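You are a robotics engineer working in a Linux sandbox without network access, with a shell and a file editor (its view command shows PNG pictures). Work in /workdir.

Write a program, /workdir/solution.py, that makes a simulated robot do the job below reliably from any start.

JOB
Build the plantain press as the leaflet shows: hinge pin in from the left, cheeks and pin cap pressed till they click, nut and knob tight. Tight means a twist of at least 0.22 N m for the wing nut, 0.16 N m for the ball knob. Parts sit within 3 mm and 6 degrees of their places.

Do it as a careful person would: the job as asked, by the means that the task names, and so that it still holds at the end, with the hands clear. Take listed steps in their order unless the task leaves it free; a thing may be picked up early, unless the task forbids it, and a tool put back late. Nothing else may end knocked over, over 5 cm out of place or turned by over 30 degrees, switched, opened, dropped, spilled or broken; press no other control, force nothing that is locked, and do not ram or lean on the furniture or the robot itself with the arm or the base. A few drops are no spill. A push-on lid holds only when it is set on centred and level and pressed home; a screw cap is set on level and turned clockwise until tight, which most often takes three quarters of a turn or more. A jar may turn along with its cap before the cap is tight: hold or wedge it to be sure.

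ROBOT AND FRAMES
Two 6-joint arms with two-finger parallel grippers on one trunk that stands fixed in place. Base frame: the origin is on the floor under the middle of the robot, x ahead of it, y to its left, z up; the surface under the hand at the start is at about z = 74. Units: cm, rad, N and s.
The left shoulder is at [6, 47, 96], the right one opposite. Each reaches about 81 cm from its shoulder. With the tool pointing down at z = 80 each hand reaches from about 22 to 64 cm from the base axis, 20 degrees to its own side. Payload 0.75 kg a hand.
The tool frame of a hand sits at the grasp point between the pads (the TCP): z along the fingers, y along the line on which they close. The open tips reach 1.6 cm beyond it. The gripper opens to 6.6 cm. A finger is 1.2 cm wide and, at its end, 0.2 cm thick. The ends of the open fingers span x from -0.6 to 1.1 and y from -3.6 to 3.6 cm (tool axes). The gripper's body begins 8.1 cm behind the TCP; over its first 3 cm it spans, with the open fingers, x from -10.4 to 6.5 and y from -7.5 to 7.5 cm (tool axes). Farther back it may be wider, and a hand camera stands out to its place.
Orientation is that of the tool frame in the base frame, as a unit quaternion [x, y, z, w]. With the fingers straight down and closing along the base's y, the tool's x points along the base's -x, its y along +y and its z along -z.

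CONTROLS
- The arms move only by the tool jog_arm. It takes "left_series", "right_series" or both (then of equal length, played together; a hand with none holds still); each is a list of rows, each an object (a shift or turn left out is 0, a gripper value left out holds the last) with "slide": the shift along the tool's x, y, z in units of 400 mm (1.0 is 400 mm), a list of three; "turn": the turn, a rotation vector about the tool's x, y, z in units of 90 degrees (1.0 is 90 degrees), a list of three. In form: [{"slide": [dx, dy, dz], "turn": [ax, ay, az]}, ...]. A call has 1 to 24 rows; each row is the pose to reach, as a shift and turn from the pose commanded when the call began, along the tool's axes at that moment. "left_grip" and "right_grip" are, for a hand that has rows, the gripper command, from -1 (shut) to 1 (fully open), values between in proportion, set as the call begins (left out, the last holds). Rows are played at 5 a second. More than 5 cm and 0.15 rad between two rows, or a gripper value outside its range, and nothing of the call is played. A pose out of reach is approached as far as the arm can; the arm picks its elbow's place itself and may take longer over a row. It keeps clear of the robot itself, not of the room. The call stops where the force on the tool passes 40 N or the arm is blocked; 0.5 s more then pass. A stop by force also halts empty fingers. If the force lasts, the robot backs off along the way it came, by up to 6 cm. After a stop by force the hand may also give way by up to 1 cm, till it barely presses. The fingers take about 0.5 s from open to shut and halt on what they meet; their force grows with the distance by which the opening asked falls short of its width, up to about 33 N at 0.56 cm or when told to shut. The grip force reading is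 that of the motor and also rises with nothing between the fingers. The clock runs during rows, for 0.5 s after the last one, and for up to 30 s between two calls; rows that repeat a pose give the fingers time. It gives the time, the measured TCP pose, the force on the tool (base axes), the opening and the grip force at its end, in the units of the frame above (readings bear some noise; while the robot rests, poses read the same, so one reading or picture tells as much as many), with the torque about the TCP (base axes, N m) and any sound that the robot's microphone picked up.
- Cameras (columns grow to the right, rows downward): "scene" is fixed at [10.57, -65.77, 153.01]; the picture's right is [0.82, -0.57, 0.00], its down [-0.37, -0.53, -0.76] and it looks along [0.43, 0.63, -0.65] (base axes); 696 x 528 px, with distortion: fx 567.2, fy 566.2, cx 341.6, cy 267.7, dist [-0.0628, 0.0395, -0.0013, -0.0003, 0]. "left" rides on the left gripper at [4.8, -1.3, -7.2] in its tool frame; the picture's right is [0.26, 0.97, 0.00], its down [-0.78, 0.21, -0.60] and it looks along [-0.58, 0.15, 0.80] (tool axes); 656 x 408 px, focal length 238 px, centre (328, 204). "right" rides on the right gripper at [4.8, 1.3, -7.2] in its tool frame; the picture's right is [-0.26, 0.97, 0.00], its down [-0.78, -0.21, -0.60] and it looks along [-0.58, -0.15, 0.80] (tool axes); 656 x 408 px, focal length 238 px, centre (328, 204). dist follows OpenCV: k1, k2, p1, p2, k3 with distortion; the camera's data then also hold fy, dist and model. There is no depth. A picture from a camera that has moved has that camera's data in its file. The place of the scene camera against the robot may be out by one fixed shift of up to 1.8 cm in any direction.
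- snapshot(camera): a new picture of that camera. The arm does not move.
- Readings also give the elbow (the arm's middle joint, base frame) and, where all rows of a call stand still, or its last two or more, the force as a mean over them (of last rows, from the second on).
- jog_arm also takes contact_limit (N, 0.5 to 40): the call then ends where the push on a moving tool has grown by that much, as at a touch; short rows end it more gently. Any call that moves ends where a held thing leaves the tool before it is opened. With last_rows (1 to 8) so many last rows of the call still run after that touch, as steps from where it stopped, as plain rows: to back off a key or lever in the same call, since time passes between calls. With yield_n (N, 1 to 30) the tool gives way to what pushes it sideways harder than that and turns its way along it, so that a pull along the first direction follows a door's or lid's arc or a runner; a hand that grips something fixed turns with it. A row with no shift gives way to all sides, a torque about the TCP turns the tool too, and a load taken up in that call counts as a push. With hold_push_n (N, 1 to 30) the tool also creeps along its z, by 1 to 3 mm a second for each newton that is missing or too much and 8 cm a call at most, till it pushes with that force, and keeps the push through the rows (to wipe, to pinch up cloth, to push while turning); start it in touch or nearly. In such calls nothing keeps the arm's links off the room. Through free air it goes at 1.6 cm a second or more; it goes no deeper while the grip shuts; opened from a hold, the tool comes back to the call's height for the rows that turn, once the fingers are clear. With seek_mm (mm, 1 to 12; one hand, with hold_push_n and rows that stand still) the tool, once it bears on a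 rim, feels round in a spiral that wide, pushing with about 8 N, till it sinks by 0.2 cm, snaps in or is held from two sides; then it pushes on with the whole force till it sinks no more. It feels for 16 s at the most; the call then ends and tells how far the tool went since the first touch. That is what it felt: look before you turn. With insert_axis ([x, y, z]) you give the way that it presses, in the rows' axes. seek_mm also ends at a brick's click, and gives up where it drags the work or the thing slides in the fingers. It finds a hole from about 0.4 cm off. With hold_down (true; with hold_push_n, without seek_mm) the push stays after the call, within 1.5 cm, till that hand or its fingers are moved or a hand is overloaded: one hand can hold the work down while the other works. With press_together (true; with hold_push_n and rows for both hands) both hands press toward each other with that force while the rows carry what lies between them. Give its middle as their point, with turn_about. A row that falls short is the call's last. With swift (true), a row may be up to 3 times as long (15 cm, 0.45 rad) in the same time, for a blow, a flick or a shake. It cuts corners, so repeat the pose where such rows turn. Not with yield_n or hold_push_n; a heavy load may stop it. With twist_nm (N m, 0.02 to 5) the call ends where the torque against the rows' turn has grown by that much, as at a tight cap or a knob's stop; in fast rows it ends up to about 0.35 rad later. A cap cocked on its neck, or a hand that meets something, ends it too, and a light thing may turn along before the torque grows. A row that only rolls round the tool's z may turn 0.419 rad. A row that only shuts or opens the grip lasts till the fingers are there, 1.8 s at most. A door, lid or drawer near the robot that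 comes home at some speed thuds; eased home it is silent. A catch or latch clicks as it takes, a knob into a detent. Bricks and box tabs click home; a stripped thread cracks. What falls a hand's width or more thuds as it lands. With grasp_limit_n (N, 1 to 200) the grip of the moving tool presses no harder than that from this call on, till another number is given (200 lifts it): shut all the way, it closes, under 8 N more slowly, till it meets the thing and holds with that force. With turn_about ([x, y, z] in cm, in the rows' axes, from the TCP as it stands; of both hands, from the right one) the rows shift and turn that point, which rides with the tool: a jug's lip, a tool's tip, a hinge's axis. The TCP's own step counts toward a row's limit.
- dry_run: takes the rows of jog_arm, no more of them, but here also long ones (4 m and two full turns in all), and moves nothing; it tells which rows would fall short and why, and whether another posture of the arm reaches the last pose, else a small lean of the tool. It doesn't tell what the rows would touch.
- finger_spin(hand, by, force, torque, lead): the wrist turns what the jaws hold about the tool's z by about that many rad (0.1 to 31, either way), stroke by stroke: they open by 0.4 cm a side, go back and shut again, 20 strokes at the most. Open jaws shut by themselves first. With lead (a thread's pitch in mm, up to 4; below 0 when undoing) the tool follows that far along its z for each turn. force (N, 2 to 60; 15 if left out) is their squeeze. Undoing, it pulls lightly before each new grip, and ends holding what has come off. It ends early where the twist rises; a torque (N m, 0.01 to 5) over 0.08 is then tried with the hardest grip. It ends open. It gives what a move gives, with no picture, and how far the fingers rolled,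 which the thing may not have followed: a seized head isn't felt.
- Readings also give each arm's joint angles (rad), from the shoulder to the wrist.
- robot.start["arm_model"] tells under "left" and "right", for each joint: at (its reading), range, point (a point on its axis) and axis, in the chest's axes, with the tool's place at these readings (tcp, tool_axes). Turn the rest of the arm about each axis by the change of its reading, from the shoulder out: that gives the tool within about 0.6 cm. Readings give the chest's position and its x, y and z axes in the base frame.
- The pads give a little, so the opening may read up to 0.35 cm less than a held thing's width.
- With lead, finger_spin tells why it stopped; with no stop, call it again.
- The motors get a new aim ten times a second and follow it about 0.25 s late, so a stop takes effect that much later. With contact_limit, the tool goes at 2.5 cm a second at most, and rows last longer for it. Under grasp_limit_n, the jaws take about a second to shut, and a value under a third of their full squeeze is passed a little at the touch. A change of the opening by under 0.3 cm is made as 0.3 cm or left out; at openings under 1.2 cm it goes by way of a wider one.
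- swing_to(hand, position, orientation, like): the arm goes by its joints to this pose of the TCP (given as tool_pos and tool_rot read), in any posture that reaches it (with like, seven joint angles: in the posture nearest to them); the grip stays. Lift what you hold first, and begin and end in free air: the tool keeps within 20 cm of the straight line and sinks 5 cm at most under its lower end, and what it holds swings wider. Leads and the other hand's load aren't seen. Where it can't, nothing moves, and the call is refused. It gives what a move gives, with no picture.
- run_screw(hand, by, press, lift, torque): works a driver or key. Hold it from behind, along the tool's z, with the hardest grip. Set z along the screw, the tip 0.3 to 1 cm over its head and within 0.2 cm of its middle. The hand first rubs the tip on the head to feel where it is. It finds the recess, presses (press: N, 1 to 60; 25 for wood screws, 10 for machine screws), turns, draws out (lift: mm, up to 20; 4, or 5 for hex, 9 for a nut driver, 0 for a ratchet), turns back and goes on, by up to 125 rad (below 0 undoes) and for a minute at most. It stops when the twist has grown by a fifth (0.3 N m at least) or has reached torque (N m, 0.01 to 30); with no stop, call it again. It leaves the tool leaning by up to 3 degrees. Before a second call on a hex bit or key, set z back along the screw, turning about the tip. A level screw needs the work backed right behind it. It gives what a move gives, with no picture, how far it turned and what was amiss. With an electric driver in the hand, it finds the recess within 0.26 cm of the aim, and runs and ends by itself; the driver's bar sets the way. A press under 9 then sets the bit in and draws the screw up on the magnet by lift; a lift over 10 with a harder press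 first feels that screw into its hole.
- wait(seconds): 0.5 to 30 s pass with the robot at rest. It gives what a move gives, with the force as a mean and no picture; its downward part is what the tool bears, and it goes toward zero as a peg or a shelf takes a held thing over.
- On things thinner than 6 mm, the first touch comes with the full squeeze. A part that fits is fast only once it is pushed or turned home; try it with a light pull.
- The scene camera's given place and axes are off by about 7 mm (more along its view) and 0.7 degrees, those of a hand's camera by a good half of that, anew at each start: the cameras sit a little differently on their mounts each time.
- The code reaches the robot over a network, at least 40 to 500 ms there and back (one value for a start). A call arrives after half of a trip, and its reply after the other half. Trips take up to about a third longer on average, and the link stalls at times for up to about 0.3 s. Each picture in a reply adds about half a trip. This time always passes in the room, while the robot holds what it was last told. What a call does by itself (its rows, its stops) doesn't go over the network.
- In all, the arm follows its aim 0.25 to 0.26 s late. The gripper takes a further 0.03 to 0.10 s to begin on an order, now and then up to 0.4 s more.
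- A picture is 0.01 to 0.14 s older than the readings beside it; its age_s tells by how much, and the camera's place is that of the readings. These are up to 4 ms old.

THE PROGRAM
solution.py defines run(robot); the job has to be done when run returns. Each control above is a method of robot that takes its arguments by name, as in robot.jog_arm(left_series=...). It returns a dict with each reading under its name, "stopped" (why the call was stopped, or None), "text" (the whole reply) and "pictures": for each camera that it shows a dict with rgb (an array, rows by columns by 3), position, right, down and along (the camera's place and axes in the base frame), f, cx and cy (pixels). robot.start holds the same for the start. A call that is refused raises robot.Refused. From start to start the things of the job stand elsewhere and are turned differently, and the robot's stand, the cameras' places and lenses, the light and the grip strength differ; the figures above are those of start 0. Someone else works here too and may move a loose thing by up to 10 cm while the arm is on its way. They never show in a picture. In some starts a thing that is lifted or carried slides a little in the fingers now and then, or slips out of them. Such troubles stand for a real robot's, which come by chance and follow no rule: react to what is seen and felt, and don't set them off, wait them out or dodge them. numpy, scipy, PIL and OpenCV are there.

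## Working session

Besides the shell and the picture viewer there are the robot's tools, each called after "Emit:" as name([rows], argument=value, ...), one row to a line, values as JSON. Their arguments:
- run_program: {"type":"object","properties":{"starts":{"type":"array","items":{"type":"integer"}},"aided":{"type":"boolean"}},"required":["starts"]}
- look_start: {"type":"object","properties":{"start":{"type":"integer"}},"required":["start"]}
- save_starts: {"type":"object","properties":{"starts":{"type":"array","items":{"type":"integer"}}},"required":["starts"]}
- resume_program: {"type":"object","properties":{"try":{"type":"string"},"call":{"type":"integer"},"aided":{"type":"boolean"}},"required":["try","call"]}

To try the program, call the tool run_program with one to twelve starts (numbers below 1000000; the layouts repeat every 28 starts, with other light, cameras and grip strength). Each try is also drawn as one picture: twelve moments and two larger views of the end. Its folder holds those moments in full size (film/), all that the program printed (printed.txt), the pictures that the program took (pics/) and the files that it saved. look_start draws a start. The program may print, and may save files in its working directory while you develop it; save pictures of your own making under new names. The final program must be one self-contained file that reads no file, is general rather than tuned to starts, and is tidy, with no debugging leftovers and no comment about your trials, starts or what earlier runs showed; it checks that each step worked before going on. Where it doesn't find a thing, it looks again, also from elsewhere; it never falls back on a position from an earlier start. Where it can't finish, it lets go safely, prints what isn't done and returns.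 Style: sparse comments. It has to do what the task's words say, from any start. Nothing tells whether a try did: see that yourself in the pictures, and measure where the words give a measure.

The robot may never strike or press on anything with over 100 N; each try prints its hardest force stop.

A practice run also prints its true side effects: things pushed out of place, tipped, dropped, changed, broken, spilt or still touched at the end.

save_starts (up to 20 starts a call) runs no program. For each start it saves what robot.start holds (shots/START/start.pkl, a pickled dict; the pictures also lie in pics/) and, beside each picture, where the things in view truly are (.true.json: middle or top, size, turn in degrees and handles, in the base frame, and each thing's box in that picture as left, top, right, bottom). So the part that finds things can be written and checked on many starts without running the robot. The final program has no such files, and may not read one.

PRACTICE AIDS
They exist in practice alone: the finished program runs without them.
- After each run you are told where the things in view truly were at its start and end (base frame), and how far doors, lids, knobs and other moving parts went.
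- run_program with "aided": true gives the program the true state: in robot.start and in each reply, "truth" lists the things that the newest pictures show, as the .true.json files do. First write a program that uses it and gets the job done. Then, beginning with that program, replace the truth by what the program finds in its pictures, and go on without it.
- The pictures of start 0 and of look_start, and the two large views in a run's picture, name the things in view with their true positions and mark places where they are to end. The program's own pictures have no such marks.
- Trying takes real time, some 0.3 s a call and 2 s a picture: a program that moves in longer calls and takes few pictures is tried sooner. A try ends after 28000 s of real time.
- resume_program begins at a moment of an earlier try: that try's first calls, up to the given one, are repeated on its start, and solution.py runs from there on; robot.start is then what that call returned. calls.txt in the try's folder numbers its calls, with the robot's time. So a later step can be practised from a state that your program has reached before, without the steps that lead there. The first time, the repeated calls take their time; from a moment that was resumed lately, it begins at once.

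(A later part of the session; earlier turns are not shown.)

```bash
cd /workdir && sed -n 205,480p src/g_job.py
```

```text
            for yaw in range(0, 360, 20):
                rest = shift(*spot) @ laid_down(part, hand(0, 0, 0, yaw, lean) @ inv(grip))
                cost = 14 if lean == tilt != upright else 0.5 * abs(upright - lean)
                if fallen(rest) or how.way is not DOWNWARD:
                    cost += 2 * askew(getattr(self, how.side), spot, rest[:3, :3] @ ((0, 0, 1) if fallen(rest) else how.way))
                options.append((cost + strain(arm, rest @ grip, points, obstacles), rest))
        return min(options, key=lambda t: t[0])

    def plan_turning(self, part, at_once):
        """For a part that lies awkwardly: the arm, grip, width and tilt with which it is best put right."""
        pose, owner, options = self.whereabouts(part), getattr(self, HANDLING[part].side), []
        spots = {arm: self.free_spot(arm, owner) for arm in (self.left, self.right)}
        point = carry(pose, (WAISTS.get(part) if fallen(pose) else None) or HANDLING[part].point)
        lying = abs(pose[2, 2]) < 0.7
        toward = np.degrees(np.angle(complex(*pose[:2, 2 if lying else 0])))
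        for yaw in toward + np.arange(0, 360, 180 if lying else 30 if HANDLING[part].turns is ROUND else 90):
            width = np.ptp(carry(turn('z', -yaw) @ pose, SHAPES[part].corners())[:, 1])
            for tilt in range(-42, 50, 7) if width < 6.1 else ():
                grip = self.above_floor(pose, inv(pose) @ grip_pose(point, yaw, tilt) @ shift(z=0.3))
                for arm in spots:
                    cost = self.best_turn(arm, part, pose, grip, min(width + 1.6, FULL_OPENING), AS_IS)[0]
                    options.append((cost + 10 * (arm is not owner), arm, grip, width, tilt))
        best = np.inf, None
        for cost, arm, grip, width, tilt in sorted(options, key=lambda t: t[0]):
            if cost < min(best[0], 70):
                plan = grip, width, None if at_once else tilt
                best = min(best, (cost + self.plan_rest(arm, part, spots[arm], *plan)[0], (arm, *plan)), key=lambda t: t[0])
        if best[1] is None:
            raise Lost(f'the {part} lies out of reach', part, pose)
        note('turning', part, best[0], best[1][0].side, dg(pose @ best[1][1]), *best[1][2:])
        return best[1]

    def find(self, arm, part, view=None, needed=True):
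        """Looks at the part where it last sat."""
        holder, seat = self.sits[part]
        view = view or self.snap(arm)
        riders = [p for p in self.load(holder) if p == part or part == 'lever' and p in ON_LEVER and part in self.home]
        under = self.look(arm, holder, view, riders)
        under = self.pose(holder) if under is None else under
        if part in self.home:
            near, far = spreads((0.06, 0.1, 0.01), (0.1, 0.1, 1.2)), spreads((0.15, 0.4, 0.01), (0.1, 0.1, 4))
        else:
            near, far = spreads((0.1, 0.1, 0.04), (0.4, 0.4, 1.5)), spreads(0.4, (3, 3, 6))
        pose, share = self.sight(arm, view, part, under @ seat, near)
        if share < 0.8:
            turns = spins('z', range(-90, 90, 20)) if (part, holder) == ('nut', 'base') else AS_IS
            others = [self.sight(arm, view, part, under @ seat @ T, far, 20) for T in turns]
            pose, share = max([(pose, share)] + [(T, s - 0.12) for T, s in others], key=lambda t: t[1])
        note('find', part, share, dg(inv(under @ shift(*PARTS[part][2 if holder == 'base' else 1])) @ pose))
        if needed and share < LEAST_SEEN.get(part, 0.3 if part in self.strayed else 0.55):
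            raise Lost(f'the {part} is not where it was', part, under @ seat)
        if share > 0.45:
            for p in riders:
                self.sits[p] = holder, inv(under) @ pose @ inv(seat) @ self.sits[p][1]
        return pose

    def overlook(self, arm, point, heights, aside=0, stray=Shape()):
        """A picture from the first of these heights that has room, with the point just short of the fingertips."""
        def pose(height, yaw, tilt):
            tool = hand(0, 0, TABLE + height, np.degrees(np.arctan2(outward[1], outward[0])) + yaw, tilt)
            camera = tool @ arm.mount
            ray = camera[:3, :3] @ [0, -0.33, 1]
            return shift(*(point - camera[:3, 3] - ray * (TABLE + 2 - camera[2, 3]) / ray[2])[:2]) @ tool

        outward, points, obstacles = point - arm.points[1], gripper(arm, arm.width), self.obstacles(None, point) + stray
        poses = [pose(height, yaw, tilt) for height in heights for yaw in (aside, aside / 2, 0) for tilt in (0, 10, 20)]
        goal = next((T for T in poses if strain(arm, shift(z=-1) @ T, points, obstacles) < 5), pulled_in(arm, poses[-1]))
        self.clear_way(arm)
        self.travel(arm, goal)
        view = self.snap(arm)
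        self.look(arm, self.nearest(point), view)
        return view

    def scan(self, part, point, heights, aside=0, stray=Shape()):
        arm = getattr(self, HANDLING[part].side)
        if norm((point - arm.points[1])[:2]) > 64:
            arm = min(self.left, self.right, key=lambda a: norm(point - a.points[1]))
        arm.grip(FULL_OPENING, 1)
        view = self.overlook(arm, point, heights, aside, stray)
        camera, others = arm.pose @ arm.mount, self.surroundings(arm)
        arm.move(raised(arm, arm.pose))
        return Scan(view, camera, SHAPES[part], others, np.r_[point[:2], TABLE + 2])

    def pin_in_hinge(self, scan):
        """The score and pose of the pin, if it is part of the way in; little more than its head shows then."""
        priors = [inv(scan.camera) @ self.place_of('pin') @ shift(y=out) for out in np.arange(0, 6, 0.4)]
        fits = [scan.view.fit(scan.shape, T, spreads((0.08, 0.3, 0.08), 1), scan.others, 8, step=2, fewest=30) for T in priors]
        pose, share, _ = max(fits, key=lambda t: t[1])
        note('hinge', share, dg(inv(self.place_of('pin')) @ scan.camera @ pose))
        return share * (share > 0.8), scan.camera @ pose

    def locate(self, part):
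        """Searches for a part that has been moved or has fallen, first round where it was last."""
        last, (board, place, _) = self.lost[part], PARTS[part]
        near = [middle(part, last) + (x, y, 0) for x, y in ((0, 0), (-8, 0), (8, 0), (0, -14), (0, 14))]
        far = [np.array([x, y, TABLE]) for x in (32, 46, 60) for y in (-30, -9, 13, 35, 56)]
        guesses = [self.pose(board) @ shift(*place), self.release_of(part), last]
        studied = [(0, shift())]
        for count, centre in enumerate(near + sorted(far, key=lambda p: norm(p - near[0]))):
            centre[:2], enough = np.clip(centre[:2], (25, -30), (68, 56)), max(0.32 - 0.03 * count, 0.17)
            scan = self.scan(part, centre, [19])
            if part == 'pin':
                studied = best_first(studied + [self.pin_in_hinge(scan)])
            for score, pose in self.spots([scan], part, centre, 14, guesses)[:3]:
                point = middle(part, pose)
                note('spot', part, count, score, point)
                if score > enough > studied[0][0] and all(norm(middle(part, T) - point) > 2 for _, T in studied):
                    scans = [self.scan(part, point, (8, 11, 14, 18), aside, SHAPES[part].at(pose)) for aside in (50, -50)]
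                    studied = best_first(studied + [self.study(scans, part, point, guesses)])
                    note('locate', part, count, studied[0][0], dg(studied[0][1]))
            score, pose = studied[0]
            if score > enough:
                holder = self.nearest(middle(part, pose))
                self.sits[part] = holder, inv(self.pose(holder)) @ pose
                del self.lost[part]
                self.strayed.add(part)
                return
        raise Trouble(f'the {part} is nowhere to be seen')

    def check_hold(self, arm, view, entered=False):
        """Measures where the part sits in the fingers. The pads square it up, but it may slide or swivel between them."""
        gripped, fits = shift(*-PINCH) @ arm.gripped, []
        slip = untwist(shift(*-PINCH) @ arm.in_hand @ inv(gripped)) * [1, 0, 1, 0, 1, 0]
        for sunk, swivel in SLIPS[:1 if entered else None]:
            held = shift(*sunk * arm.pose[2, :3] * [-1, 0, -1]) @ turn('y', swivel) @ twist(slip) @ gripped
            prior, give = arm.pose @ shift(*PINCH) @ held, moved_spread(spreads((0.1, 0.06, 0.1), (1, 1.8, 1)), held)
            pose, share = self.sight(arm, view, arm.held, prior, give, 10)
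            off = untwist(inv(prior) @ pose)
            fits.append((share - 0.015 * off @ inv(give) @ off - 0.05 * bool(fits) - 0.002 * abs(swivel), pose))
            if fits[-1][0] > 0.92:
                break
        share, pose = max(fits, key=lambda t: t[0])
        note('hold', share, len(fits), arm.width, dg(shift(*-PINCH) @ inv(arm.pose) @ pose @ inv(gripped)))
        if share > 0.6:
            arm.in_hand = inv(arm.pose) @ pose

    def take(self, arm, part, grip, width):
        """Grips a part and lifts it; a pin or cap that is part of the way in is drawn out first."""
        how, pose, opening = HANDLING[part], self.whereabouts(part), min(width + 1.6, FULL_OPENING)
        top = carry(pose, SHAPES[part].corners())[:, 2].max() - carry(pose @ grip, PINCH)[2] + 1.0
        self.left.heard = self.right.heard = ''
        self.clear_way(arm)
        arm.grip(opening, 1)
        self.travel(arm, pulled_in(arm, shift(z=top + 4) @ pose @ grip))
        arm.move(pulled_in(arm, shift(z=top + 0.4) @ self.find(arm, part) @ grip), pace=1.2)
        pose = self.find(arm, part)
        try:
            arm.move(pulled_in(arm, shift(z=top) @ pose @ grip), pose @ grip, pace=0.8)
            arm.settle(pose @ grip, PINCH, DOWNWARD, 0.09)
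        except Trouble:
            arm.snags.append(pose @ grip)
            raise
        note('at grip', dg(inv(pose @ grip) @ arm.pose))
        arm.grip(0, 5)
        note('width', arm.width)
        if abs(arm.width - width + 0.1) > 0.45:
            arm.grip(opening)
            raise Lost(f'the fingers have missed the {part}', part, pose)
        to_go, aside = self.off_seat(part)
        arm.held, arm.in_hand, arm.gripped = part, inv(arm.pose) @ pose, inv(grip)
        del self.sits[part]
        if how.way is not DOWNWARD and aside < 1 and -1 < to_go < how.rims[0][0]:
            arm.move(shift(*self.pose('base')[:3, :3] @ how.way * (to_go - how.rims[0][0] - 1)) @ arm.pose, pace=0.5, free=False)
        arm.move(shift(z=1.0) @ arm.pose, shift(z=2.5) @ arm.pose, pulled_in(arm, shift(z=6) @ arm.pose), pace=0.7, free=False)
        self.check_hold(arm, self.snap(arm))

    def put_down(self, arm, tilt=None):
        """Sets the held part on the table. It may roll or tip there, so it counts as lost."""
        part = arm.held
        spot = self.free_spot(arm, getattr(self, HANDLING[part].side))
        cost, rest = self.plan_rest(arm, part, spot, inv(arm.in_hand), arm.width, tilt)
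        note('rest', part, cost, dg(rest), dg(rest @ inv(arm.in_hand)))
        self.clear_way(arm)
        self.travel(arm, pulled_in(arm, shift(z=4) @ rest @ inv(arm.in_hand)))
        view = self.snap(arm)
        self.check_hold(arm, view)
        self.look(arm, self.nearest(rest[:3, 3]), view)
        goal = rest @ inv(arm.in_hand)
        arm.move(shift(z=1) @ goal, pace=0.8)
        arm.settle(shift(z=0.6) @ goal, PINCH, DOWNWARD, 0.3)
        arm.move(shift(z=-0.3) @ goal, pace=0.25, free=False)
        note('put', dg(inv(rest) @ arm.pose @ arm.in_hand), arm.force)
        arm.held, self.lost[part] = None, rest
        arm.grip(min(arm.width + 2.5, FULL_OPENING))
        arm.move(pulled_in(arm, shift(z=7) @ arm.pose), pace=1.0)

    def prepare(self, arm, part, place):
        """The grip with which a part can be brought to a place; if it lies awkwardly, it is put right first."""
        for attempt in range(5):
            if not fallen(self.whereabouts(part)):
                grip, cost = self.plan_grip(arm, part, place)
                if cost < 25 + 15 * attempt:
                    self.righting = False
                    return grip, HANDLING[part].width
            helper, grip, width, tilt = self.plan_turning(part, attempt > 0)
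            self.righting = True
            self.take(helper, part, grip, width)
            self.put_down(helper, tilt)
            self.locate(part)
        raise Trouble(f'the {part} does not lie so that it can be taken')

    def aim_part(self, arm, turned, afresh=False, entered=False):
        """Looks at the held part and the base; returns the tool's pose that puts the part in its seat."""
        view = self.snap(arm)
        self.check_hold(arm, view, entered)
        if arm.held == 'knob' or afresh and arm.held in HOSTS:
            self.find(arm, HOSTS[arm.held][0], view, needed=False)
        return self.see(arm, 'base', view) @ self.seat_of(arm.held) @ turned @ inv(arm.in_hand)

    def lay_lever(self, arm):
        """Lays the lever across the base, where both hands reach it."""
        self.travel(arm, pulled_in(arm, shift(z=9) @ self.pose('base') @ LEVER_REST @ inv(arm.in_hand)))
        for height in (4.5, 1.0, -0.1):
            view = self.snap(arm)
            self.check_hold(arm, view)
            self.look(arm, 'base', view)
            arm.move(shift(z=height) @ self.pose('base') @ LEVER_REST @ inv(arm.in_hand), pace=0.7, free=height > 0)
        self.let_go(arm)

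    def insert(self, arm, part):
        """Carries the held part over and feeds it in. If that fails, it is drawn back the way it came."""
        how = HANDLING[part]
        _, turned = self.best_turn(arm, part, self.release_of(part), inv(arm.in_hand), how.width + 0.8,
                                   ROUND if part == 'nut' else how.turns)
        way = self.pose('base')[:3, :3] @ how.way
        outside = shift(*-(how.rims[0][0] + 1.5) * way)
        self.travel(arm, pulled_in(arm, shift(z=2) @ shift(*-way) @ outside @ self.place_of(part) @ turned @ inv(arm.in_hand)))
        arm.move(outside @ self.aim_part(arm, turned, afresh=True), pace=0.8)
        start = arm.pose
        try:
            goal = self.aim_part(arm, turned, afresh=True)
            for k, (rim, point) in enumerate(how.rims):
                goal = self.pass_rim(arm, goal, turned, rim, point, k > 0)
            for _ in range(3):
                arm.move(shift(*(0.1 - how.short) * way) @ goal, pace=0.3, free=False)
                goal = self.aim_part(arm, turned, entered=True)
                note('down', err(arm, goal, FOOT), arm.force)
                down = ((goal - arm.pose) @ arm.in_hand)[:3, 3] @ way < how.short + 0.35
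                if down and angle(inv(goal) @ arm.pose) < 3:
                    break
            if not down:
                raise Trouble(f'the {part} does not go all the way in')
        except Trouble:
            arm.move(shift(*((start - arm.pose)[:3, 3] @ way) * way) @ arm.pose, pace=0.5, free=False)
            raise

    def pass_rim(self, arm, goal, turned, rim, point, inside):
        """Gets a point of the held part past the mouth of a hole, rim short of the seat. Returns the goal as last seen."""
        def short(distance):
            return shift(*aside - distance * way) @ goal

        def tip():
            return carry(arm.in_hand, point)

        def to_go():
            return (carry(goal, tip()) - carry(arm.pose, tip())) @ way

        how = HANDLING[arm.held]
        way, upright = self.pose('base')[:3, :3] @ how.way, how.way is DOWNWARD
        for attempt, miss in enumerate(MISSES):
            depth = np.cross(way, np.cross((arm.pose @ arm.mount)[:3, 2], way))
            aside = (miss[0] * depth + miss[1] * np.cross(way, depth)) / norm(depth)
            # Downward, the shoulder alone makes the last move, for joints that stick don't keep in step.
            slant = arm.swings(tip())[:, 1] if upright else way
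            stroke, slant = np.eye(6)[1] / (slant @ way), slant / (slant @ way)
            arm.move(shift(*-0.25 * slant) @ short(rim + 0.05), pace=0.4, free=not (inside or attempt))
            goal = self.aim_part(arm, turned, entered=inside)
            arm.settle(shift(*-0.25 * slant) @ short(rim), tip(), slant, 0.05 if upright else 0.08)
            note('over', rim, err(arm, goal, point))
            if upright:
                arm.creep(stroke * (to_go() - rim + 0.45))
            else:
                arm.move(short(rim - 0.5), pace=0.2, free=False)
            goal = self.aim_part(arm, turned, entered=inside)
            note('probe', err(arm, goal, point), arm.force)
            if to_go() > rim - 0.17:
```

```bash
cd /workdir && ls runs | tail -30; diff src_bak071/g_job.py src/g_job.py; diff src_bak071/d_arm.py src/d_arm.py
```

```text
069_start56
070_start56
071_start68
071_start69
071_start70
071_start71
071_start72
071_start73
071_start74
071_start75
071_start76
071_start77
071_start78
071_start79
072_start56
073_start75
074_start56
075_start75
076_start80
076_start81
076_start82
076_start83
076_start84
076_start85
076_start86
076_start87
076_start88
076_start89
076_start90
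076_start91
13c13
< TORQUES = {'nut': 0.36, 'knob': 0.28}
---
> TORQUES = {'nut': 0.45, 'knob': 0.34}
55c55
<     righting, twisted = False, PUNCH_PLAY
---
>     righting, jammed, twisted = False, False, PUNCH_PLAY
617,619c617,619
<     def screw_down(self, part, torque):
<         """Spins a part that sits on its stud, half a turn to each grip, and tightens it to this torque."""
<         arm, how = self.left, HANDLING[part]
---
>     def screw_down(self, part, slacken=False):
>         """Spins a part that sits on its stud, half a turn to each grip, and tightens it."""
>         arm, how, torque = self.left, HANDLING[part], TORQUES[part]
635c635
<         lead, turned, drags, step, excess = 0.6 * np.eye(6)[1] * arm.slack[1, 1], 0, [0.1], 60, 0
---
>         lead, turned, drags, step = 0.6 * np.eye(6)[1] * arm.slack[1, 1], 0, [0.1], 60
641a642,643
>         if slacken and arm.q[5] > 0.6:
>             roll(180, 1)
643,645c645,651
<         while turned < 360 * (above / PITCH + 3) and excess < torque:
<             if arm.q[5] < (-1.4 if step == 60 else -2.6):
<                 lead = np.clip(lead + 0.6 * roll(-180, 2, **arm.opening(SPIN_OPENING)), -arm.slack[:, 1], arm.slack[:, 1])
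---
>         if slacken:
>             roll(-130, 1, pace=7)
>         for _ in range(int(6 * above / PITCH) + 36):
>             spent = arm.q[5] < (-1.4 if step == 60 else -2.6)
>             if spent or arm.width < how.width - 0.5:
>                 miss = roll(-180 if spent else 0, 2, **arm.opening(SPIN_OPENING))
>                 lead = np.clip(lead + 0.6 * miss, -arm.slack[:, 1], arm.slack[:, 1])
649c655
<             roll(step, 1, twist_nm=0.15)
---
>             roll(step, 1, pace=23 if above - PITCH * turned / 360 > 0.16 else 7, twist_nm=0.15)
651c657,660
<             excess = arm.moment[2] - np.median(drags)
---
>             excess = (arm.moment[2] - np.median(drags)) * (arm.width > how.width - 0.5)
>             note('tighten' if excess > 0.1 else 'spin', turned, step, arm.moment[2], excess, arm.width, np.degrees(arm.q[5]))
>             if excess >= torque:
>                 break
653d661
<                 note('tighten', turned, step, arm.moment[2], excess, arm.width, np.degrees(arm.q[5]))
734a743,746
>         """Squares the punch and the lever. A punch that would not turn is first freed by slackening the nut."""
>         if self.jammed:
>             self.screw_down('nut', slacken=True)
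>             self.twisted = PUNCH_PLAY
737a750
>         self.jammed = self.twisted > 2.5
739c752
<         if self.twisted > 2.5:
---
>         if self.jammed:
756c769
<             self.screw_down(part, TORQUES[part])
---
>             self.screw_down(part)
225,227c225,227
<     def roll(self, q, degrees, wait, **options):
<         """Holds the joint aims q for some rows, then turns the hand clockwise."""
<         start, count = self.forward(q)[0], int(abs(degrees) / 23) + 1
---
>     def roll(self, q, degrees, wait, pace=23, **options):
>         """Holds the joint aims q for some rows, then turns the hand clockwise, at pace degrees to a row."""
>         start, count = self.forward(q)[0], int(abs(degrees) / pace) + 1
```

```bash
cd /workdir && sed -n 480,500p src/g_job.py; ls runs/076_start85 | head -50; sed -n 585,606p runs/076_start85/calls.txt | cut -c1-400; grep -n "DONE nut" runs/076_start85/notes.txt; cat dbg.py
```

```text
            if to_go() > rim - 0.17:
                arm.stir(tip(), carry(short(0), tip()), way, 2 + inside, 0.3)
                goal = self.aim_part(arm, turned, entered=inside)
                note('stir', err(arm, goal, point), arm.force)
            if to_go() < rim - 0.17:
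                return shift(*aside) @ goal
            arm.move(shift(*-0.5 * way) @ arm.pose, pace=0.4, free=False)
            goal = self.aim_part(arm, turned, entered=inside)
        raise Trouble(f'the {arm.held} does not go in')

    def let_go(self, arm):
        part, pose = arm.held, arm.pose @ arm.in_hand
        arm.held, self.sits[part] = None, ('base', inv(self.pose('base')) @ pose)
        arm.grip(min(arm.width + 1.0, FULL_OPENING))
        to_go, aside = self.off_seat(part)
        if aside < 1:
            lined_up = shift(*np.multiply(HANDLING[part].way, -to_go * (part != 'washer'))) @ self.seat_of(part)
            self.sits[part] = 'base', lined_up @ turn('z', heading(self.sits[part][1]))
        clear = carry(pose, SHAPES[part].corners())[:, 2].max() - carry(arm.pose, FINGERTIP)[2]
        arm.move(pulled_in(arm, shift(z=clear + 1.5) @ arm.pose), pace=0.8)
        self.find(arm, part)
calls.txt
ck_cap.pkl
ck_clearing_the_hands.pkl
ck_cup.pkl
ck_drawing_the_base_near.pkl
ck_finding_the_things.pkl
ck_got_cap.pkl
ck_got_cup.pkl
ck_got_knob.pkl
ck_got_left_cheek.pkl
ck_got_lever.pkl
ck_got_nut.pkl
ck_got_pin.pkl
ck_got_punch.pkl
ck_got_right_cheek.pkl
ck_got_stop.pkl
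ck_got_washer.pkl
ck_in_cap.pkl
ck_in_cup.pkl
ck_in_knob.pkl
ck_in_left_cheek.pkl
ck_in_lever.pkl
ck_in_nut.pkl
ck_in_pin.pkl
ck_in_punch.pkl
ck_in_right_cheek.pkl
ck_in_stop.pkl
ck_in_washer.pkl
ck_knob.pkl
ck_left_cheek.pkl
ck_lever.pkl
ck_nut.pkl
ck_pin.pkl
ck_punch.pkl
ck_right_cheek.pkl
ck_spun_knob.pkl
ck_spun_nut.pkl
ck_stop.pkl
ck_trouble_knob_0.pkl
ck_trouble_knob_1.pkl
ck_trouble_knob_2.pkl
ck_trouble_knob_3.pkl
ck_truing_up.pkl
ck_washer.pkl
film
film.png
fits.pkl
log.pkl
notes.txt
pics
585 1146.3 s jog_arm
586 1148.4 s jog_arm
587 1150.1 s jog_arm
588 1151.7 s jog_arm
589 1154.5 s jog_arm
590 1157.4 s jog_arm
591 1159.0 s jog_arm
592 1162.1 s jog_arm
593 1165.4 s jog_arm
594 1168.2 s jog_arm
595 1171.1 s jog_arm
596 1172.7 s jog_arm
597 1176.4 s jog_arm
598 1177.4 s swing_to
599 1181.6 s jog_arm
600 1183.0 s jog_arm
601 1184.7 s jog_arm
602 1189.6 s jog_arm
603 1192.5 s jog_arm
604 1194.0 s jog_arm
605 1196.8 s jog_arm
606 1198.3 s jog_arm
429:[494 965s v129] DONE nut

# ---- development hooks ----
import pickle, time, traceback, base64, zlib
np.set_printoptions(precision=2, suppress=True, linewidth=170)
FITS, CLOCK, NSNAP, LOG = [], [0, 0], [0], []
_fit, _snap, _play = View.fit, Scene.snap, Arm.play
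def fit_(self, shape, prior, spread, others, reach, start=None, step=4, fewest=8):
    r = _fit(self, shape, prior, spread, others, reach, start, step, fewest)
    if shape.solids[0][3] != 'finger':
        self.fits.append((shape.solids, prior, spread, others.solids, reach, r[0], r[1]))
        self.fits[:] = self.fits[-6:]
    return r
def snap_(self, arm):
    v = _snap(self, arm); v.fits = []
    FITS.append(dict(call=CLOCK[0], side=arm.side, rgb=v.rgb, grey=v.grey, fits=v.fits, mount=arm.mount, width=arm.width, pose=arm.pose, held=arm.held, in_hand=arm.in_hand, sits=dict(self.sits), state=self.state.copy(), q=arm.q))
    return v
def play_(self, aims, **o):
    q = self.q.copy(); r = _play(self, aims, **o)
    LOG.append(dict(side=self.side, call=CLOCK[0], clock=CLOCK[1], q0=q, aims=np.array(aims), q=self.q.copy(), held=self.held, o=o, stopped=r, raw={k:v for k,v in self.robot.last.items() if k.startswith(self.side)}, force=self.force, moment=self.moment, J=self.forward(self.q)[1], slack=self.slack.copy()))
    return r
View.fit, Scene.snap, Arm.play = fit_, snap_, play_
LOUD = ['FAIL', 'GAVE UP', 'RESULT']
SHOWN = []
def note(*a):
    line = ' '.join([f'[{CLOCK[0]} {CLOCK[1]:.0f}s v{len(FITS)-1}]'] + [str(round(float(x), 2) if isinstance(x, (float, np.floating)) else x) for x in a])
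    open('notes.txt', 'a').write(line + '\n')
    if a and isinstance(a[0], str) and (a[0] in LOUD or a[0].startswith('Traceback')) or 'force on the tool' in line: print(line[:200], flush=True)
def dg(T):
    if T is None: return None
    v = untwist(T); return np.r_[v[:3], np.degrees(v[3:])]
def err(arm, goal, point):
    return dg(inv(goal @ arm.in_hand @ shift(*point)) @ arm.pose @ arm.in_hand @ shift(*point))
class Spy:
    def __init__(s, r): s.r = r; s.start = r.start; s.Refused = r.Refused; s.last = r.start
    def __getattr__(s, n):
        def f(**k):
            out = getattr(s.r, n)(**k); CLOCK[0] += 1; CLOCK[1] = out.get('clock', CLOCK[1])
            if 'clock' in out: s.last = out
            extra = [l for l in out['text'].split('\n') if l and not l.startswith(('clock', 'left_', 'right_', 'chest', 'left joints', 'right joints', 'taken', 'stops so far'))]
            if extra: note('DONE' if 'snap' in extra[0] else '', 'ROBOT', n, [l.replace('; the commanded pose is now the measured one','')[:230] for l in extra])
            return out
        return f
def checkpoint(S, name):
    d = {k: v for k, v in S.__dict__.items() if k not in ('robot', 'left', 'right')}
    arms = [{k: v for k, v in a.__dict__.items() if k != 'robot'} for a in (S.left, S.right)]
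    pickle.dump((CLOCK[0], d, arms), open(f'ck_{name.replace(" ", "_")}.pkl', 'wb')); note('checkpoint', name)
def restore(robot, cls):
    CLOCK[0], d, arms = pickle.loads(zlib.decompress(base64.b64decode(CHECKPOINT)))
    S = cls.__new__(cls); S.__dict__.update(d); S.robot = robot
    S.left, S.right = Arm.__new__(Arm), Arm.__new__(Arm)
    for a, d in zip((S.left, S.right), arms): a.__dict__.update(d); a.robot = robot
    S.left.fix, S.right.fix = S.state[:9], S.state[9:18]; S.__dict__.setdefault('lost', {}); S.__dict__.setdefault('strayed', set()); [a.__dict__.setdefault('snags', []) for a in (S.left, S.right)]
    return S
def dump():
    for f in FITS: f['rgb'] = cv2.imencode('.png', f['rgb'])[1] if f['rgb'].ndim == 3 else f['rgb']
    pickle.dump(FITS, open('fits.pkl', 'wb')); pickle.dump(LOG, open('log.pkl', 'wb'))
def run(robot):
    try: main(Spy(robot))
    except Exception: note('FAIL', *[l.strip() for l in traceback.format_exc().splitlines() if l.strip()[0] not in '~^'][-7:])
    finally: dump()
```

```bash
cd /workdir && awk '/DONE nut/{f=1} f' runs/076_start85/notes.txt | cut -c1-200 | head -110; cat src/b_models.py | sed -n 1,94p
```

```text
[494 965s v129] DONE nut
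[494 965s v129] grip knob 0.0 36 0.01
[499 980s v130] look lever board 0.96
[499 980s v130] find knob 1.0 [-0.05 -0.03  0.04  0.02 -0.06 -0.09]
[501 983s v131] look lever board 0.99
[501 983s v131] find knob 0.87 [-0.16 -0.11  0.1   0.05 -0.15 -0.54]
[503 988s v131] at grip [ 0.01 -0.03  0.   -0.25 -0.6   0.41]
[504 990s v131] width 3.54
[506 994s v132] hold 0.82 12 3.54 [ 0.04 -0.   -0.12  0.55 -0.89 -0.42]
[506 994s v132] checkpoint got knob
[509 1003s v133] hold 0.98 1 3.54 [ 0.05 -0.   -0.14  0.53 -1.62 -0.4 ]
[509 1003s v133] look base 0.84
[509 1003s v133] find lever 0.89 [-0.08  0.26 -0.01  0.01 -0.02 -2.05]
[509 1003s v133] look base 0.85
[511 1006s v134] hold 0.97 1 3.54 [ 0.06 -0.   -0.15  0.51 -1.8  -0.39]
[511 1006s v134] look base 0.81
[511 1006s v134] find lever 0.91 [-0.08  0.28 -0.02  0.05 -0.08 -2.35]
[511 1006s v134] look base 0.85
[513 1008s v135] hold 0.98 1 3.54 [ 0.06  0.   -0.14  0.45 -1.96 -0.37]
[513 1008s v135] look base 0.84
[513 1008s v135] find lever 0.94 [-0.07  0.29 -0.02  0.07 -0.17 -2.52]
[513 1008s v135] look base 0.83
[519 1020s v135] over 1.6 [ 0.03  0.1   1.89  0.16 -0.47  0.7 ]
[521 1022s v136] hold 0.96 1 3.54 [ 0.06  0.   -0.14  0.47 -2.1  -0.39]
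[521 1022s v136] look base 0.81
[521 1022s v136] find lever 0.93 [-0.06  0.28 -0.03  0.07 -0.25 -2.65]
[521 1022s v136] look base 0.86
[521 1022s v136] probe [-0.06 -0.04  1.14 -0.42 -0.25  1.07] [-0.2 -1.2 -1.1]
[523 1024s v137] hold 0.92 1 3.52 [ 0.05 -0.   -0.13  0.66 -3.53 -0.44]
[523 1024s v137] look base 0.82
[523 1024s v137] find lever 0.91 [-0.01  0.35 -0.04  0.05 -0.34 -2.85]
[523 1024s v137] look base 0.82
[523 1024s v137] down [-0.02 -0.02  0.84  0.84 -1.29  0.31] [-0.7 -2.9 -0.2]
[526 1029s v138] look base 0.82
[526 1029s v138] find knob 0.98 [-0.03  0.91  0.7   0.12 -0.11 19.94]
[526 1029s v138] checkpoint in knob
[531 1044s v139] look base 0.9
[531 1044s v139] find knob 1.0 [-0.01  0.97  0.68  0.07 -0.08 19.9 ]
[533 1047s v140] look base 0.94
[533 1047s v140] find knob 0.98 [ 0.03  0.98  0.67 -0.06 -0.13 19.93]
[536 1053s v140] above 0.78 [-0.    0.06 -0.87  0.08 -0.11 -0.03]
[538 1056s v140] spin 59.36 60 0.09 -0.01 3.54 -60.64
[539 1058s v140] spin 118.92 60 0.07 -0.02 3.54 -120.2
[540 1061s v140] back 118.92 0.12 [-0.05  0.05] [0.1  0.09 0.07]
[542 1064s v140] spin 178.49 60 0.15 0.06 3.52 -0.55
[543 1066s v140] spin 238.16 60 0.05 -0.04 3.5 -60.22
[544 1067s v140] spin 297.72 60 0.07 -0.02 3.5 -119.79
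[545 1070s v140] back 297.72 0.09 [0.   0.07] [0.15 0.05 0.07]
[547 1074s v140] spin 357.2 60 0.11 0.03 3.5 -0.16
[548 1075s v140] spin 416.57 60 0.11 0.02 3.5 -59.53
[549 1077s v140] spin 476.39 60 0.09 -0.01 3.5 -119.35
[550 1080s v140] back 476.39 0.07 [-0.    0.02] [0.11 0.11 0.09]
[552 1083s v140] spin 536.09 60 0.12 0.03 3.5 0.19
[553 1084s v140] spin 595.75 60 0.08 -0.01 3.5 -59.48
[554 1086s v140] spin 655.52 60 0.08 -0.01 3.5 -119.24
[555 1089s v140] back 655.52 0.05 [-0.01  0.09] [0.12 0.08 0.08]
[557 1093s v140] spin 715.35 60 0.11 0.02 3.5 -0.71
[558 1095s v140] spin 775.18 60 0.11 0.02 3.49 -60.55
[559 1096s v140] spin 834.94 60 0.09 -0.01 3.49 -120.3
[560 1099s v140] back 834.94 -0.02 [0.01 0.02] [0.11 0.11 0.09]
[562 1102s v140] spin 894.65 60 0.09 0.0 3.5 -1.61
[563 1104s v140] spin 954.44 60 0.08 -0.01 3.5 -61.4
[564 1106s v140] spin 1013.8 60 0.12 0.03 3.5 -120.76
[565 1109s v140] back 1013.8 -0.02 [-0.03 -0.02] [0.09 0.08 0.12]
[567 1112s v140] spin 1073.57 60 0.09 0.0 3.5 -1.83
[568 1114s v140] spin 1133.36 60 0.06 -0.03 3.5 -61.62
[569 1115s v140] spin 1193.12 60 0.06 -0.03 3.5 -121.38
[570 1118s v140] back 1193.12 -0.01 [0.08 0.02] [0.09 0.06 0.06]
[572 1121s v140] spin 1252.93 60 0.1 0.01 3.5 -2.32
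[573 1123s v140] spin 1312.65 60 0.07 -0.02 3.5 -62.04
[574 1124s v140] spin 1372.34 60 0.11 0.02 3.5 -121.74
[575 1127s v140] back 1372.34 -0.03 [-0.07 -0.03] [0.1  0.07 0.11]
[577 1131s v140] spin 1431.98 60 0.1 0.01 3.5 -2.59
[578 1132s v140] spin 1491.65 60 0.1 0.01 3.5 -62.26
[579 1134s v140] spin 1551.45 60 0.09 0.0 3.5 -122.06
[580 1137s v140] back 1551.45 -0.02 [ 0.07 -0.02] [0.1  0.1  0.09]
[582 1140s v140] spin 1611.59 60 0.1 0.01 3.54 -3.96
[583 1142s v140] spin 1671.18 60 0.09 0.0 3.52 -63.55
[584 1144s v140] spin 1730.82 60 0.12 0.03 3.52 -123.2
[585 1146s v140] back 1730.82 0.02 [-0.14 -0.02] [0.1  0.09 0.12]
[587 1150s v140] spin 1790.7 60 0.08 -0.01 3.54 -4.44
[588 1152s v140] spin 1850.44 60 0.07 -0.02 3.54 -64.18
[589 1154s v140] spin 1910.05 60 0.1 0.01 3.54 -123.79
[590 1157s v140] back 1910.05 0.05 [ 0.07 -0.01] [0.08 0.07 0.1 ]
[592 1162s v140] spin 1970.23 60 0.04 -0.05 3.54 -5.35
[593 1165s v140] spin 2029.89 60 0.14 0.05 3.54 -65.01
[594 1168s v140] spin 2089.69 60 0.1 0.01 3.54 -124.82
[595 1171s v140] back 2089.69 -0.01 [-0.03  0.04] [0.04 0.14 0.1 ]
[597 1176s v140]  ROBOT jog_arm ['stopped in row 8 (left hand): the torque grew by the amount asked']
[598 1177s v140] spin 2132.43 60 -0.03 -0.12 3.54 10.84
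[599 1182s v140] spin 2192.35 60 -0.04 -0.0 2.66 -49.08
[600 1183s v140] back 2192.35 -0.01 [0.06 0.07] [ 0.1  -0.03 -0.04]
[602 1190s v140] spin 2251.82 60 0.11 0.0 0.0 -108.74
[603 1192s v140] back 2251.82 -0.2 [-3.19  0.7 ] [-0.03 -0.04  0.11]
[605 1197s v140] spin 2311.55 60 0.02 -0.0 0.0 10.23
[606 1198s v140] back 2311.55 -0.21 [-0.15 -0.08] [-0.04  0.11  0.02]
[608 1204s v140] spin 2371.21 60 0.07 -0.0 0.0 -49.68
[609 1205s v140] back 2371.21 -0.17 [0.14 0.07] [0.11 0.02 0.07]
[611 1211s v140] spin 2430.71 60 0.05 -0.0 0.0 -109.29
[612 1213s v140] back 2430.71 -0.03 [-1.9  0.3] [0.02 0.07 0.05]
[614 1218s v140] spin 2490.18 60 0.06 -0.0 0.0 9.64
[615 1219s v140] back 2490.18 -0.09 [ 0.14 -0.03] [0.07 0.05 0.06]
[617 1224s v140] spin 2550.12 60 0.04 -0.0 0.0 -50.43
[618 1225s v140] back 2550.12 -0.06 [ 0.08 -0.02] [0.05 0.06 0.04]
[620 1230s v140] spin 2609.68 60 0.03 -0.0 0.0 -110.0
[621 1233s v140] back 2609.68 -0.04 [-1.99  0.26] [0.06 0.04 0.03]
[623 1237s v140] spin 2669.51 60 0.05 -0.0 0.0 9.01
[624 1239s v140] back 2669.51 -0.04 [ 0.13 -0.16] [0.04 0.03 0.05]
[626 1244s v140] spin 2729.01 60 0.06 -0.0 0.0 -50.49
[627 1245s v140] back 2729.01 -0.06 [ 0.2  -0.07] [0.03 0.05 0.06]

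TABLE = 74.0
TRUNK_FRONT = 19.0
ALONG_Y = turn('x', -90)


def finger(side):
    blade = [(x, y, 1.524) for x in (0.825, -0.15) for y in (0, 0.213)]
    blade += [(1.8, 0.55, -3.94), (-2.72, 0.712, -5.556), (1.824, 2.4, -3.447), (-2, 3, -5.8)]
    knuckle = [(1.756 + 0.974 * np.cos(a), y - 0.097 * np.sin(a), -5.223 + 0.974 * np.sin(a) + 0.099 * y)
               for y in (0.75, 2.637) for a in np.arange(32) * np.pi / 16]
    root = [(x, y, z) for x, z in ((2.4, -5.9), (2.4, -7.0), (-2.4, -5.9), (-2.4, -8.0)) for y in (0.9, 2.7)]
    return [solid(np.multiply(points, [1, side, 1]), 'finger') for points in (blade, knuckle, root)]


FINGERS = finger(-1), finger(1)


def fingers(width, pieces=(0, 1, 2)):
    return sum((FINGERS[k][i].at(shift(0, (k - 0.5) * width)) for k in (0, 1) for i in pieces), Shape())


def wing(side):
    outline = ((0.8, 0.35), (1.55, 0.6), (1.97, 1.45), (1.98, 1.95), (1.6, 2.05), (1.17, 1.8), (0.8, 1.35))
    return solid([(x, side * y, z) for y, z in outline for x in (-0.18, 0.18)], 'steel')


CHEEK = (box(4.35, 1.36, (1.5, 8.03), 'green') + box(2.95, 1.0, (0, 1.5), 'steel')
         + rod(0.92, (-0.69, 0.69), 'slot').at(shift(z=6.1) @ ALONG_Y))
PLINTH = solid([(a * (12 - inset), b * (5.98 - inset), z) for a in (-1, 1) for b in (-1, 1)
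                for inset, z in ((0, 0.17), (0, 2.33), (0.1, 2.4))], 'green')
RACK = box(5.2, 2.5, (1.0, 2.9), 'oak')
SHAPES = {
    'base': (PLINTH + rod(4.58, (2.4, 2.41), 'slot').at(shift(1.0))
             + rod(1.28, (2.4, 2.41), 'slot').at(shift(-5.5))
             + box(3.05, 1.07, (2.4, 2.41), 'slot').at(shift(8.5, 2.6))
             + box(3.05, 1.07, (2.4, 2.41), 'slot').at(shift(8.5, -2.6))),
    'press board': (box(25, 24, (0.1, 1.05), 'oak') + RACK.at(shift(7.5, 8.5)) + RACK.at(shift(7.5, 2.5))
                    + rod(2.2, (1.0, 2.7), 'oak').at(shift(-8, 6))),
    'lever board': box(25, 24, (0.1, 1.05), 'oak'),
    'right cheek': CHEEK,
    'left cheek': CHEEK,
    'cup': rod(5.82, (0.6, 2.59), 'white') + rod(4.4, (0, 0.6), 'white') + rod(4.95, (2.59, 2.6), 'hollow'),
    'stop': lathe(((1.09, 1.3), (1.09, 4.55), (0.95, 4.7)), 'black') + lathe(((0.45, 0), (0.58, 0.2), (0.58, 1.3)), 'steel', 16),
    'punch': (lathe(((1.56, 0), (2.21, 1.45), (2.21, 3.0)), 'beech') + box(1.2, 1.2, (3.0, 4.75), 'steel')
              + rod(0.78, (4.75, 7.25), 'steel')),
    'lever': (box((-13.58, 9.27), 3.62, (0, 2.19), 'beech') + box(1.33, 1.33, (2.19, 2.2), 'bore')
              + rod(0.92, (-1.82, 1.82), 'bore').at(shift(7.5, 0, 1.1) @ ALONG_Y)
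              + rod(0.76, (2.19, 3.8), 'steel').at(shift(-11.8))),
    'pin': (lathe(((0.28, -7.95), (0.4, -7.65), (0.4, 0)), 'steel', 16) + rod(1.78, (0.03, 1.18), 'steel')).at(ALONG_Y),
    'cap': (lathe(((0.85, -1.8), (0.985, -1.6), (0.985, -0.02)), 'red') + rod(0.88, (-0.02, -0.01), 'socket')).at(ALONG_Y),
    'washer': rod(2.71, (0, 0.49), 'brass') + rod(1.02, (0.49, 0.5), 'bore'),
    'nut': rod(1.73, (0, 1.19), 'steel') + rod(0.9, (-0.01, 1.2), 'bore') + wing(-1) + wing(1),
    'knob': ball(3.72, 3.15, 'black') + rod(2.42, (0.06, 1.9), 'black'),
}
HOLDERS = ['base', 'press board', 'lever board']

# Part: its board, its place on that board, its place on the base.
PARTS = {
    'right cheek': ('press board', (7.5, 2.5, 1.4), (8.5, -2.6, 0.9)),
    'left cheek': ('press board', (7.5, 8.5, 1.4), (8.5, 2.6, 0.9)),
    'cup': ('press board', (7.5, -6, 1.3), (1, 0, 1.8)),
    'stop': ('press board', (-8, 6, 1.4), (-5.5, 0, 1.1)),
    'punch': ('press board', (-7, -6, 1.2), (1, 0, 2.9)),
    'lever': ('lever board', (1.8, -7.5, 2.2), (1, 0, 5.9)),
    'pin': ('press board', (-0.58, 6.27, 2.8), (8.5, 3.3, 7.0)),
    'cap': ('lever board', (-8, 8.4, 2.2), (8.5, -3.6, 7.0)),
    'washer': ('lever board', (-8, 1, 2.12), (1, 0, 8.1)),
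    'nut': ('lever board', (0, 6, 1.2), (1, 0, 8.6)),
    'knob': ('lever board', (7.5, 4.5, 1.2), (-10.8, 0, 8.1)),
}
# Part: the part that it goes onto, and where on that one.
HOSTS = {'cap': ('pin', (0, -6.9, 0)), 'washer': ('punch', (0, 0, 5.2)), 'nut': ('punch', (0, 0, 5.7)),
         'knob': ('lever', (-11.8, 0, 2.2))}


def laid_down(part, pose):
    """The part turned as in pose, resting on a top at z = 0, with its middle over the origin."""
    corners = carry(pose, SHAPES[part].corners())
    low, high = corners.min(0), corners.max(0)
    return shift(*-(low + high)[:2] / 2, -low[2]) @ pose


def middle(part, pose):
    corners = SHAPES[part].corners()
    return carry(pose, (corners.min(0) + corners.max(0)) / 2)


def attitudes(part, step):
    """The turns of a part that look different, about step degrees apart, each laid down."""
    span = {'lever': 360, 'left cheek': 180, 'right cheek': 180, 'nut': 180, 'punch': 90}.get(part, 1)
    return [turn('z', yaw) @ laid_down(part, turn('x', tilt - 90 * (part in ('pin', 'cap'))) @ turn('z', spin))
            for tilt in range(0, 181, step) for spin in range(0, span, step)
            for yaw in np.linspace(0, 360, int(360 / step * np.sin(np.radians(tilt))) + 1, endpoint=False)]
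```

```bash
cd /workdir && for r in runs/076_*; do echo "== $r"; grep -n "torque grew\|tighten\|DONE nut\|DONE knob\|TROUBLE" $r/notes.txt | cut -d: -f2- | cut -c1-110 | head -16; done
```

```text
== runs/076_start80
[516 841s v144] tighten 2199.67 60 0.21 0.12 1.59 -113.76
[517 842s v144] tighten 2214.14 15.0 0.21 0.12 1.59 -128.24
[518 843s v144] tighten 2228.56 15.0 0.26 0.17 1.59 -142.65
[519 845s v144] tighten 2242.76 15.0 0.35 0.26 1.62 -156.85
[522 850s v144] tighten 2255.15 13.3 0.32 0.23 1.7 10.17
[523 851s v144] tighten 2268.99 15.0 0.45 0.36 1.73 -3.66
[524 852s v144] tighten 2274.37 6.3 0.53 0.44 1.73 -9.04
[525 853s v144] tighten 2278.27 5.0 0.51 0.42 1.73 -12.95
[526 854s v144] tighten 2282.22 5.0 0.62 0.53 1.73 -16.89
[532 864s v146] DONE nut
[577 941s v157]  ROBOT jog_arm ['stopped in row 4 (left hand): the torque grew by the amount asked']
[638 1043s v157] tighten 2185.26 60 0.48 0.39 3.51 -37.24
[645 1055s v159] DONE knob
== runs/076_start81
[476 876s v131] tighten 2253.45 60 0.37 0.27 1.57 22.72
[477 877s v131] tighten 2264.99 12.95 0.46 0.35 1.6 11.17
[478 878s v131] tighten 2270.28 6.65 0.55 0.45 1.63 5.89
[479 879s v131] tighten 2273.92 5.0 0.54 0.44 1.63 2.24
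[480 880s v131] tighten 2277.44 5.0 0.56 0.46 1.63 -1.28
[486 890s v133] DONE nut
[587 1079s v144] tighten 2188.26 60 0.63 0.52 3.52 -33.8
[594 1092s v146] DONE knob
== runs/076_start82
[496 821s v131] tighten 2251.6 60 0.45 0.35 1.59 11.51
[497 822s v131] tighten 2257.44 7.0 0.46 0.36 1.59 5.67
[498 823s v131] tighten 2262.42 6.3 0.52 0.42 1.62 0.69
[499 824s v131] tighten 2266.09 5.0 0.53 0.43 1.62 -2.98
[500 825s v131] tighten 2269.62 5.0 0.54 0.44 1.62 -6.51
[501 826s v131] tighten 2273.02 5.0 0.58 0.48 1.62 -9.91
[507 836s v133] DONE nut
[543 901s v144]  ROBOT jog_arm ['stopped in row 4 (left hand): the torque grew by the amount asked']
[604 1005s v144] tighten 2189.2 60 0.66 0.56 3.57 -35.05
[611 1018s v146] DONE knob
== runs/076_start83
[485 840s v130] tighten 2191.52 60 0.22 0.12 1.55 -112.86
[486 841s v130] tighten 2205.64 15.0 0.24 0.14 1.55 -126.98
[487 843s v130] tighten 2219.57 15.0 0.3 0.2 1.55 -140.91
[488 844s v130] tighten 2233.36 15.0 0.3 0.2 1.55 -154.7
[491 850s v130] tighten 2247.34 15.0 0.4 0.3 1.59 11.09
[492 851s v130] tighten 2256.93 10.5 0.38 0.28 1.63 1.5
[493 852s v130] tighten 2267.66 11.9 0.45 0.35 1.66 -9.23
[494 853s v130] tighten 2273.64 7.0 0.49 0.39 1.7 -15.21
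[495 854s v130] tighten 2277.29 5.0 0.52 0.42 1.7 -18.87
[496 856s v130] tighten 2281.0 5.0 0.54 0.44 1.7 -22.58
[497 857s v130] tighten 2284.54 5.0 0.61 0.51 1.7 -26.11
[504 868s v132] DONE nut
[603 1048s v143] tighten 2184.06 60 0.84 0.75 3.48 -17.38
[610 1059s v145] DONE knob
== runs/076_start84
[485 830s v130] tighten 2190.68 60 0.22 0.12 1.55 -94.33
[486 832s v130] tighten 2204.94 15.0 0.22 0.12 1.55 -108.59
[487 833s v130] tighten 2219.16 15.0 0.31 0.21 1.57 -122.82
[488 835s v130] tighten 2233.34 15.0 0.32 0.22 1.57 -137.0
[489 836s v130] tighten 2247.39 15.0 0.35 0.25 1.6 -151.04
[492 842s v130] tighten 2260.28 14.0 0.37 0.27 1.68 15.54
[493 844s v130] tighten 2271.55 12.6 0.49 0.39 1.68 4.27
[494 844s v130] tighten 2275.05 5.0 0.51 0.41 1.68 0.77
[495 846s v130] tighten 2278.47 5.0 0.54 0.44 1.68 -2.65
[496 846s v130] tighten 2282.09 5.0 0.54 0.44 1.69 -6.27
[497 848s v130] tighten 2285.67 5.0 0.64 0.54 1.69 -9.85
[503 857s v132] DONE nut
[603 1036s v143] tighten 2132.72 60 0.22 0.12 3.5 23.91
[604 1037s v143] tighten 2146.85 15.0 0.32 0.22 3.5 9.78
[605 1038s v143] tighten 2154.53 8.4 0.36 0.26 3.49 2.1
[606 1040s v143] tighten 2158.88 5.6 0.66 0.56 3.49 -2.25
== runs/076_start85
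[487 953s v127] tighten 2256.94 60 0.51 0.4 1.6 -7.98
[488 955s v127] tighten 2260.93 5.0 0.56 0.45 1.62 -11.98
[494 965s v129] DONE nut
[597 1176s v140]  ROBOT jog_arm ['stopped in row 8 (left hand): the torque grew by the amount asked']
[714 1436s v142] TROUBLE the knob is not tight
[729 1468s v145]  ROBOT jog_arm ['stopped in row 4 (left hand): the torque grew by the amount asked']
[731 1470s v145]  ROBOT jog_arm ['stopped in row 4 (left hand): the torque grew by the amount asked']
[737 1480s v145]  ROBOT jog_arm ['stopped in row 3 (left hand): the torque grew by the amount asked']
[753 1510s v145]  ROBOT jog_arm ['stopped in row 4 (left hand): the torque grew by the amount asked']
[845 1706s v147] TROUBLE the knob is not tight
[865 1747s v150]  ROBOT jog_arm ['stopped in row 3 (left hand): the torque grew by the amount asked']
[873 1763s v150]  ROBOT jog_arm ['stopped in row 4 (left hand): the torque grew by the amount asked']
[875 1766s v150]  ROBOT jog_arm ['stopped in row 4 (left hand): the torque grew by the amount asked']
[877 1768s v150]  ROBOT jog_arm ['stopped in row 3 (left hand): the torque grew by the amount asked']
[883 1778s v150]  ROBOT jog_arm ['stopped in row 4 (left hand): the torque grew by the amount asked']
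[890 1791s v150]  ROBOT jog_arm ['stopped in row 3 (left hand): the torque grew by the amount asked']
== runs/076_start86
[490 827s v129] tighten 2246.62 60 0.31 0.21 1.6 2.85
[491 828s v129] tighten 2260.62 15.0 0.39 0.29 1.63 -11.15
[492 830s v129] tighten 2270.46 11.2 0.5 0.4 1.64 -20.98
[493 831s v129] tighten 2274.15 5.0 0.51 0.41 1.66 -24.68
[494 832s v129] tighten 2277.54 5.0 0.56 0.46 1.66 -28.07
[501 842s v131] DONE nut
[602 1020s v142] tighten 2183.09 60 0.72 0.61 3.5 -34.49
[609 1031s v144] DONE knob
== runs/076_start87
[108 190s v34] TROUBLE the left cheek is not where it was
[576 1121s v150] tighten 2249.88 60 0.43 0.33 1.59 9.69
[577 1122s v150] tighten 2257.18 8.4 0.41 0.31 1.61 2.39
[578 1123s v150] tighten 2265.63 9.8 0.5 0.4 1.61 -6.06
[579 1124s v150] tighten 2269.26 5.0 0.5 0.4 1.61 -9.69
[580 1125s v150] tighten 2272.93 5.0 0.59 0.49 1.61 -13.37
[587 1137s v152] DONE nut
[689 1321s v163] tighten 2190.28 60 0.59 0.49 3.48 -30.98
[696 1333s v165] DONE knob
== runs/076_start88
[226 375s v70] TROUBLE the lever has left the fingers
[525 945s v139] tighten 2255.09 60 0.41 0.31 1.62 16.38
[526 946s v139] tighten 2263.68 9.8 0.5 0.4 1.63 7.79
[527 948s v139] tighten 2267.41 5.0 0.52 0.42 1.63 4.06
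[528 948s v139] tighten 2271.08 5.0 0.53 0.43 1.64 0.38
[529 950s v139] tighten 2274.68 5.0 0.56 0.46 1.64 -3.21
[535 959s v141] DONE nut
[632 1130s v152] tighten 2136.07 60 0.26 0.17 3.5 14.29
[633 1132s v152] tighten 2147.54 11.9 0.31 0.22 3.5 2.83
[634 1133s v152] tighten 2155.14 8.4 0.39 0.3 3.5 -4.78
[635 1134s v152] tighten 2158.49 5.0 0.64 0.55 3.48 -8.12
[642 1145s v154] DONE knob
== runs/076_start89
[130 262s v39] TROUBLE the cup has left the fingers
[160 332s v45] TROUBLE the cup has left the fingers
[547 1118s v144] tighten 2196.96 60 0.25 0.15 1.57 -108.85
[548 1120s v144] tighten 2211.4 15.0 0.22 0.12 1.57 -123.29
[549 1121s v144] tighten 2225.66 15.0 0.22 0.12 1.57 -137.54
[550 1123s v144] tighten 2239.86 15.0 0.36 0.26 1.57 -151.75
[553 1129s v144] tighten 2252.2 13.3 0.39 0.29 1.59 15.52
[554 1130s v144] tighten 2262.21 11.2 0.46 0.36 1.59 5.51
[555 1132s v144] tighten 2267.24 6.3 0.51 0.41 1.62 0.48
[556 1133s v144] tighten 2270.86 5.0 0.59 0.49 1.62 -3.14
[562 1143s v146] DONE nut
[665 1360s v157] tighten 2195.62 60 0.51 0.41 3.54 -43.8
[672 1374s v159] DONE knob
== runs/076_start90
[172 286s v56] TROUBLE the punch is not where it was
[507 885s v134] tighten 2254.45 60 0.39 0.31 1.6 19.97
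[508 886s v134] tighten 2263.09 9.8 0.42 0.34 1.6 11.33
[509 888s v134] tighten 2269.49 7.7 0.43 0.35 1.63 4.93
[510 889s v134] tighten 2275.17 7.0 0.55 0.47 1.63 -0.75
[516 898s v136] DONE nut
[619 1080s v147] tighten 2190.6 60 0.42 0.33 3.54 -37.49
[620 1081s v147] tighten 2194.38 5.0 0.5 0.41 3.5 -41.27
[627 1093s v149] DONE knob
== runs/076_start91
[476 852s v129] tighten 2195.56 60 0.4 0.31 1.58 -111.66
[477 853s v129] tighten 2204.07 9.8 0.49 0.4 1.62 -120.17
[478 854s v129] tighten 2207.69 5.0 0.57 0.48 1.62 -123.78
[486 871s v131] DONE nut
[585 1054s v142] tighten 2184.01 60 0.78 0.68 3.58 -21.3
[592 1066s v144] DONE knob
[690 1172s v186] TROUBLE the punch stays twisted
[713 1220s v189] tighten 176.17 60 1.01 0.87 1.5 -135.97
[822 1347s v233] TROUBLE the punch stays twisted
[849 1402s v236] tighten 176.82 60 0.83 0.65 1.72 21.34
[958 1522s v280] TROUBLE the punch stays twisted
[976 1560s v283] tighten 59.29 60 0.24 0.14 1.56 -44.76
[977 1561s v283] tighten 73.72 15.0 0.31 0.21 1.58 -59.18
[978 1563s v283] tighten 87.76 15.0 0.34 0.24 1.64 -73.23
[980 1566s v283] tighten 129.54 29.4 0.61 0.52 1.49 -115.0
[1090 1695s v327] TROUBLE the punch stays twisted
```

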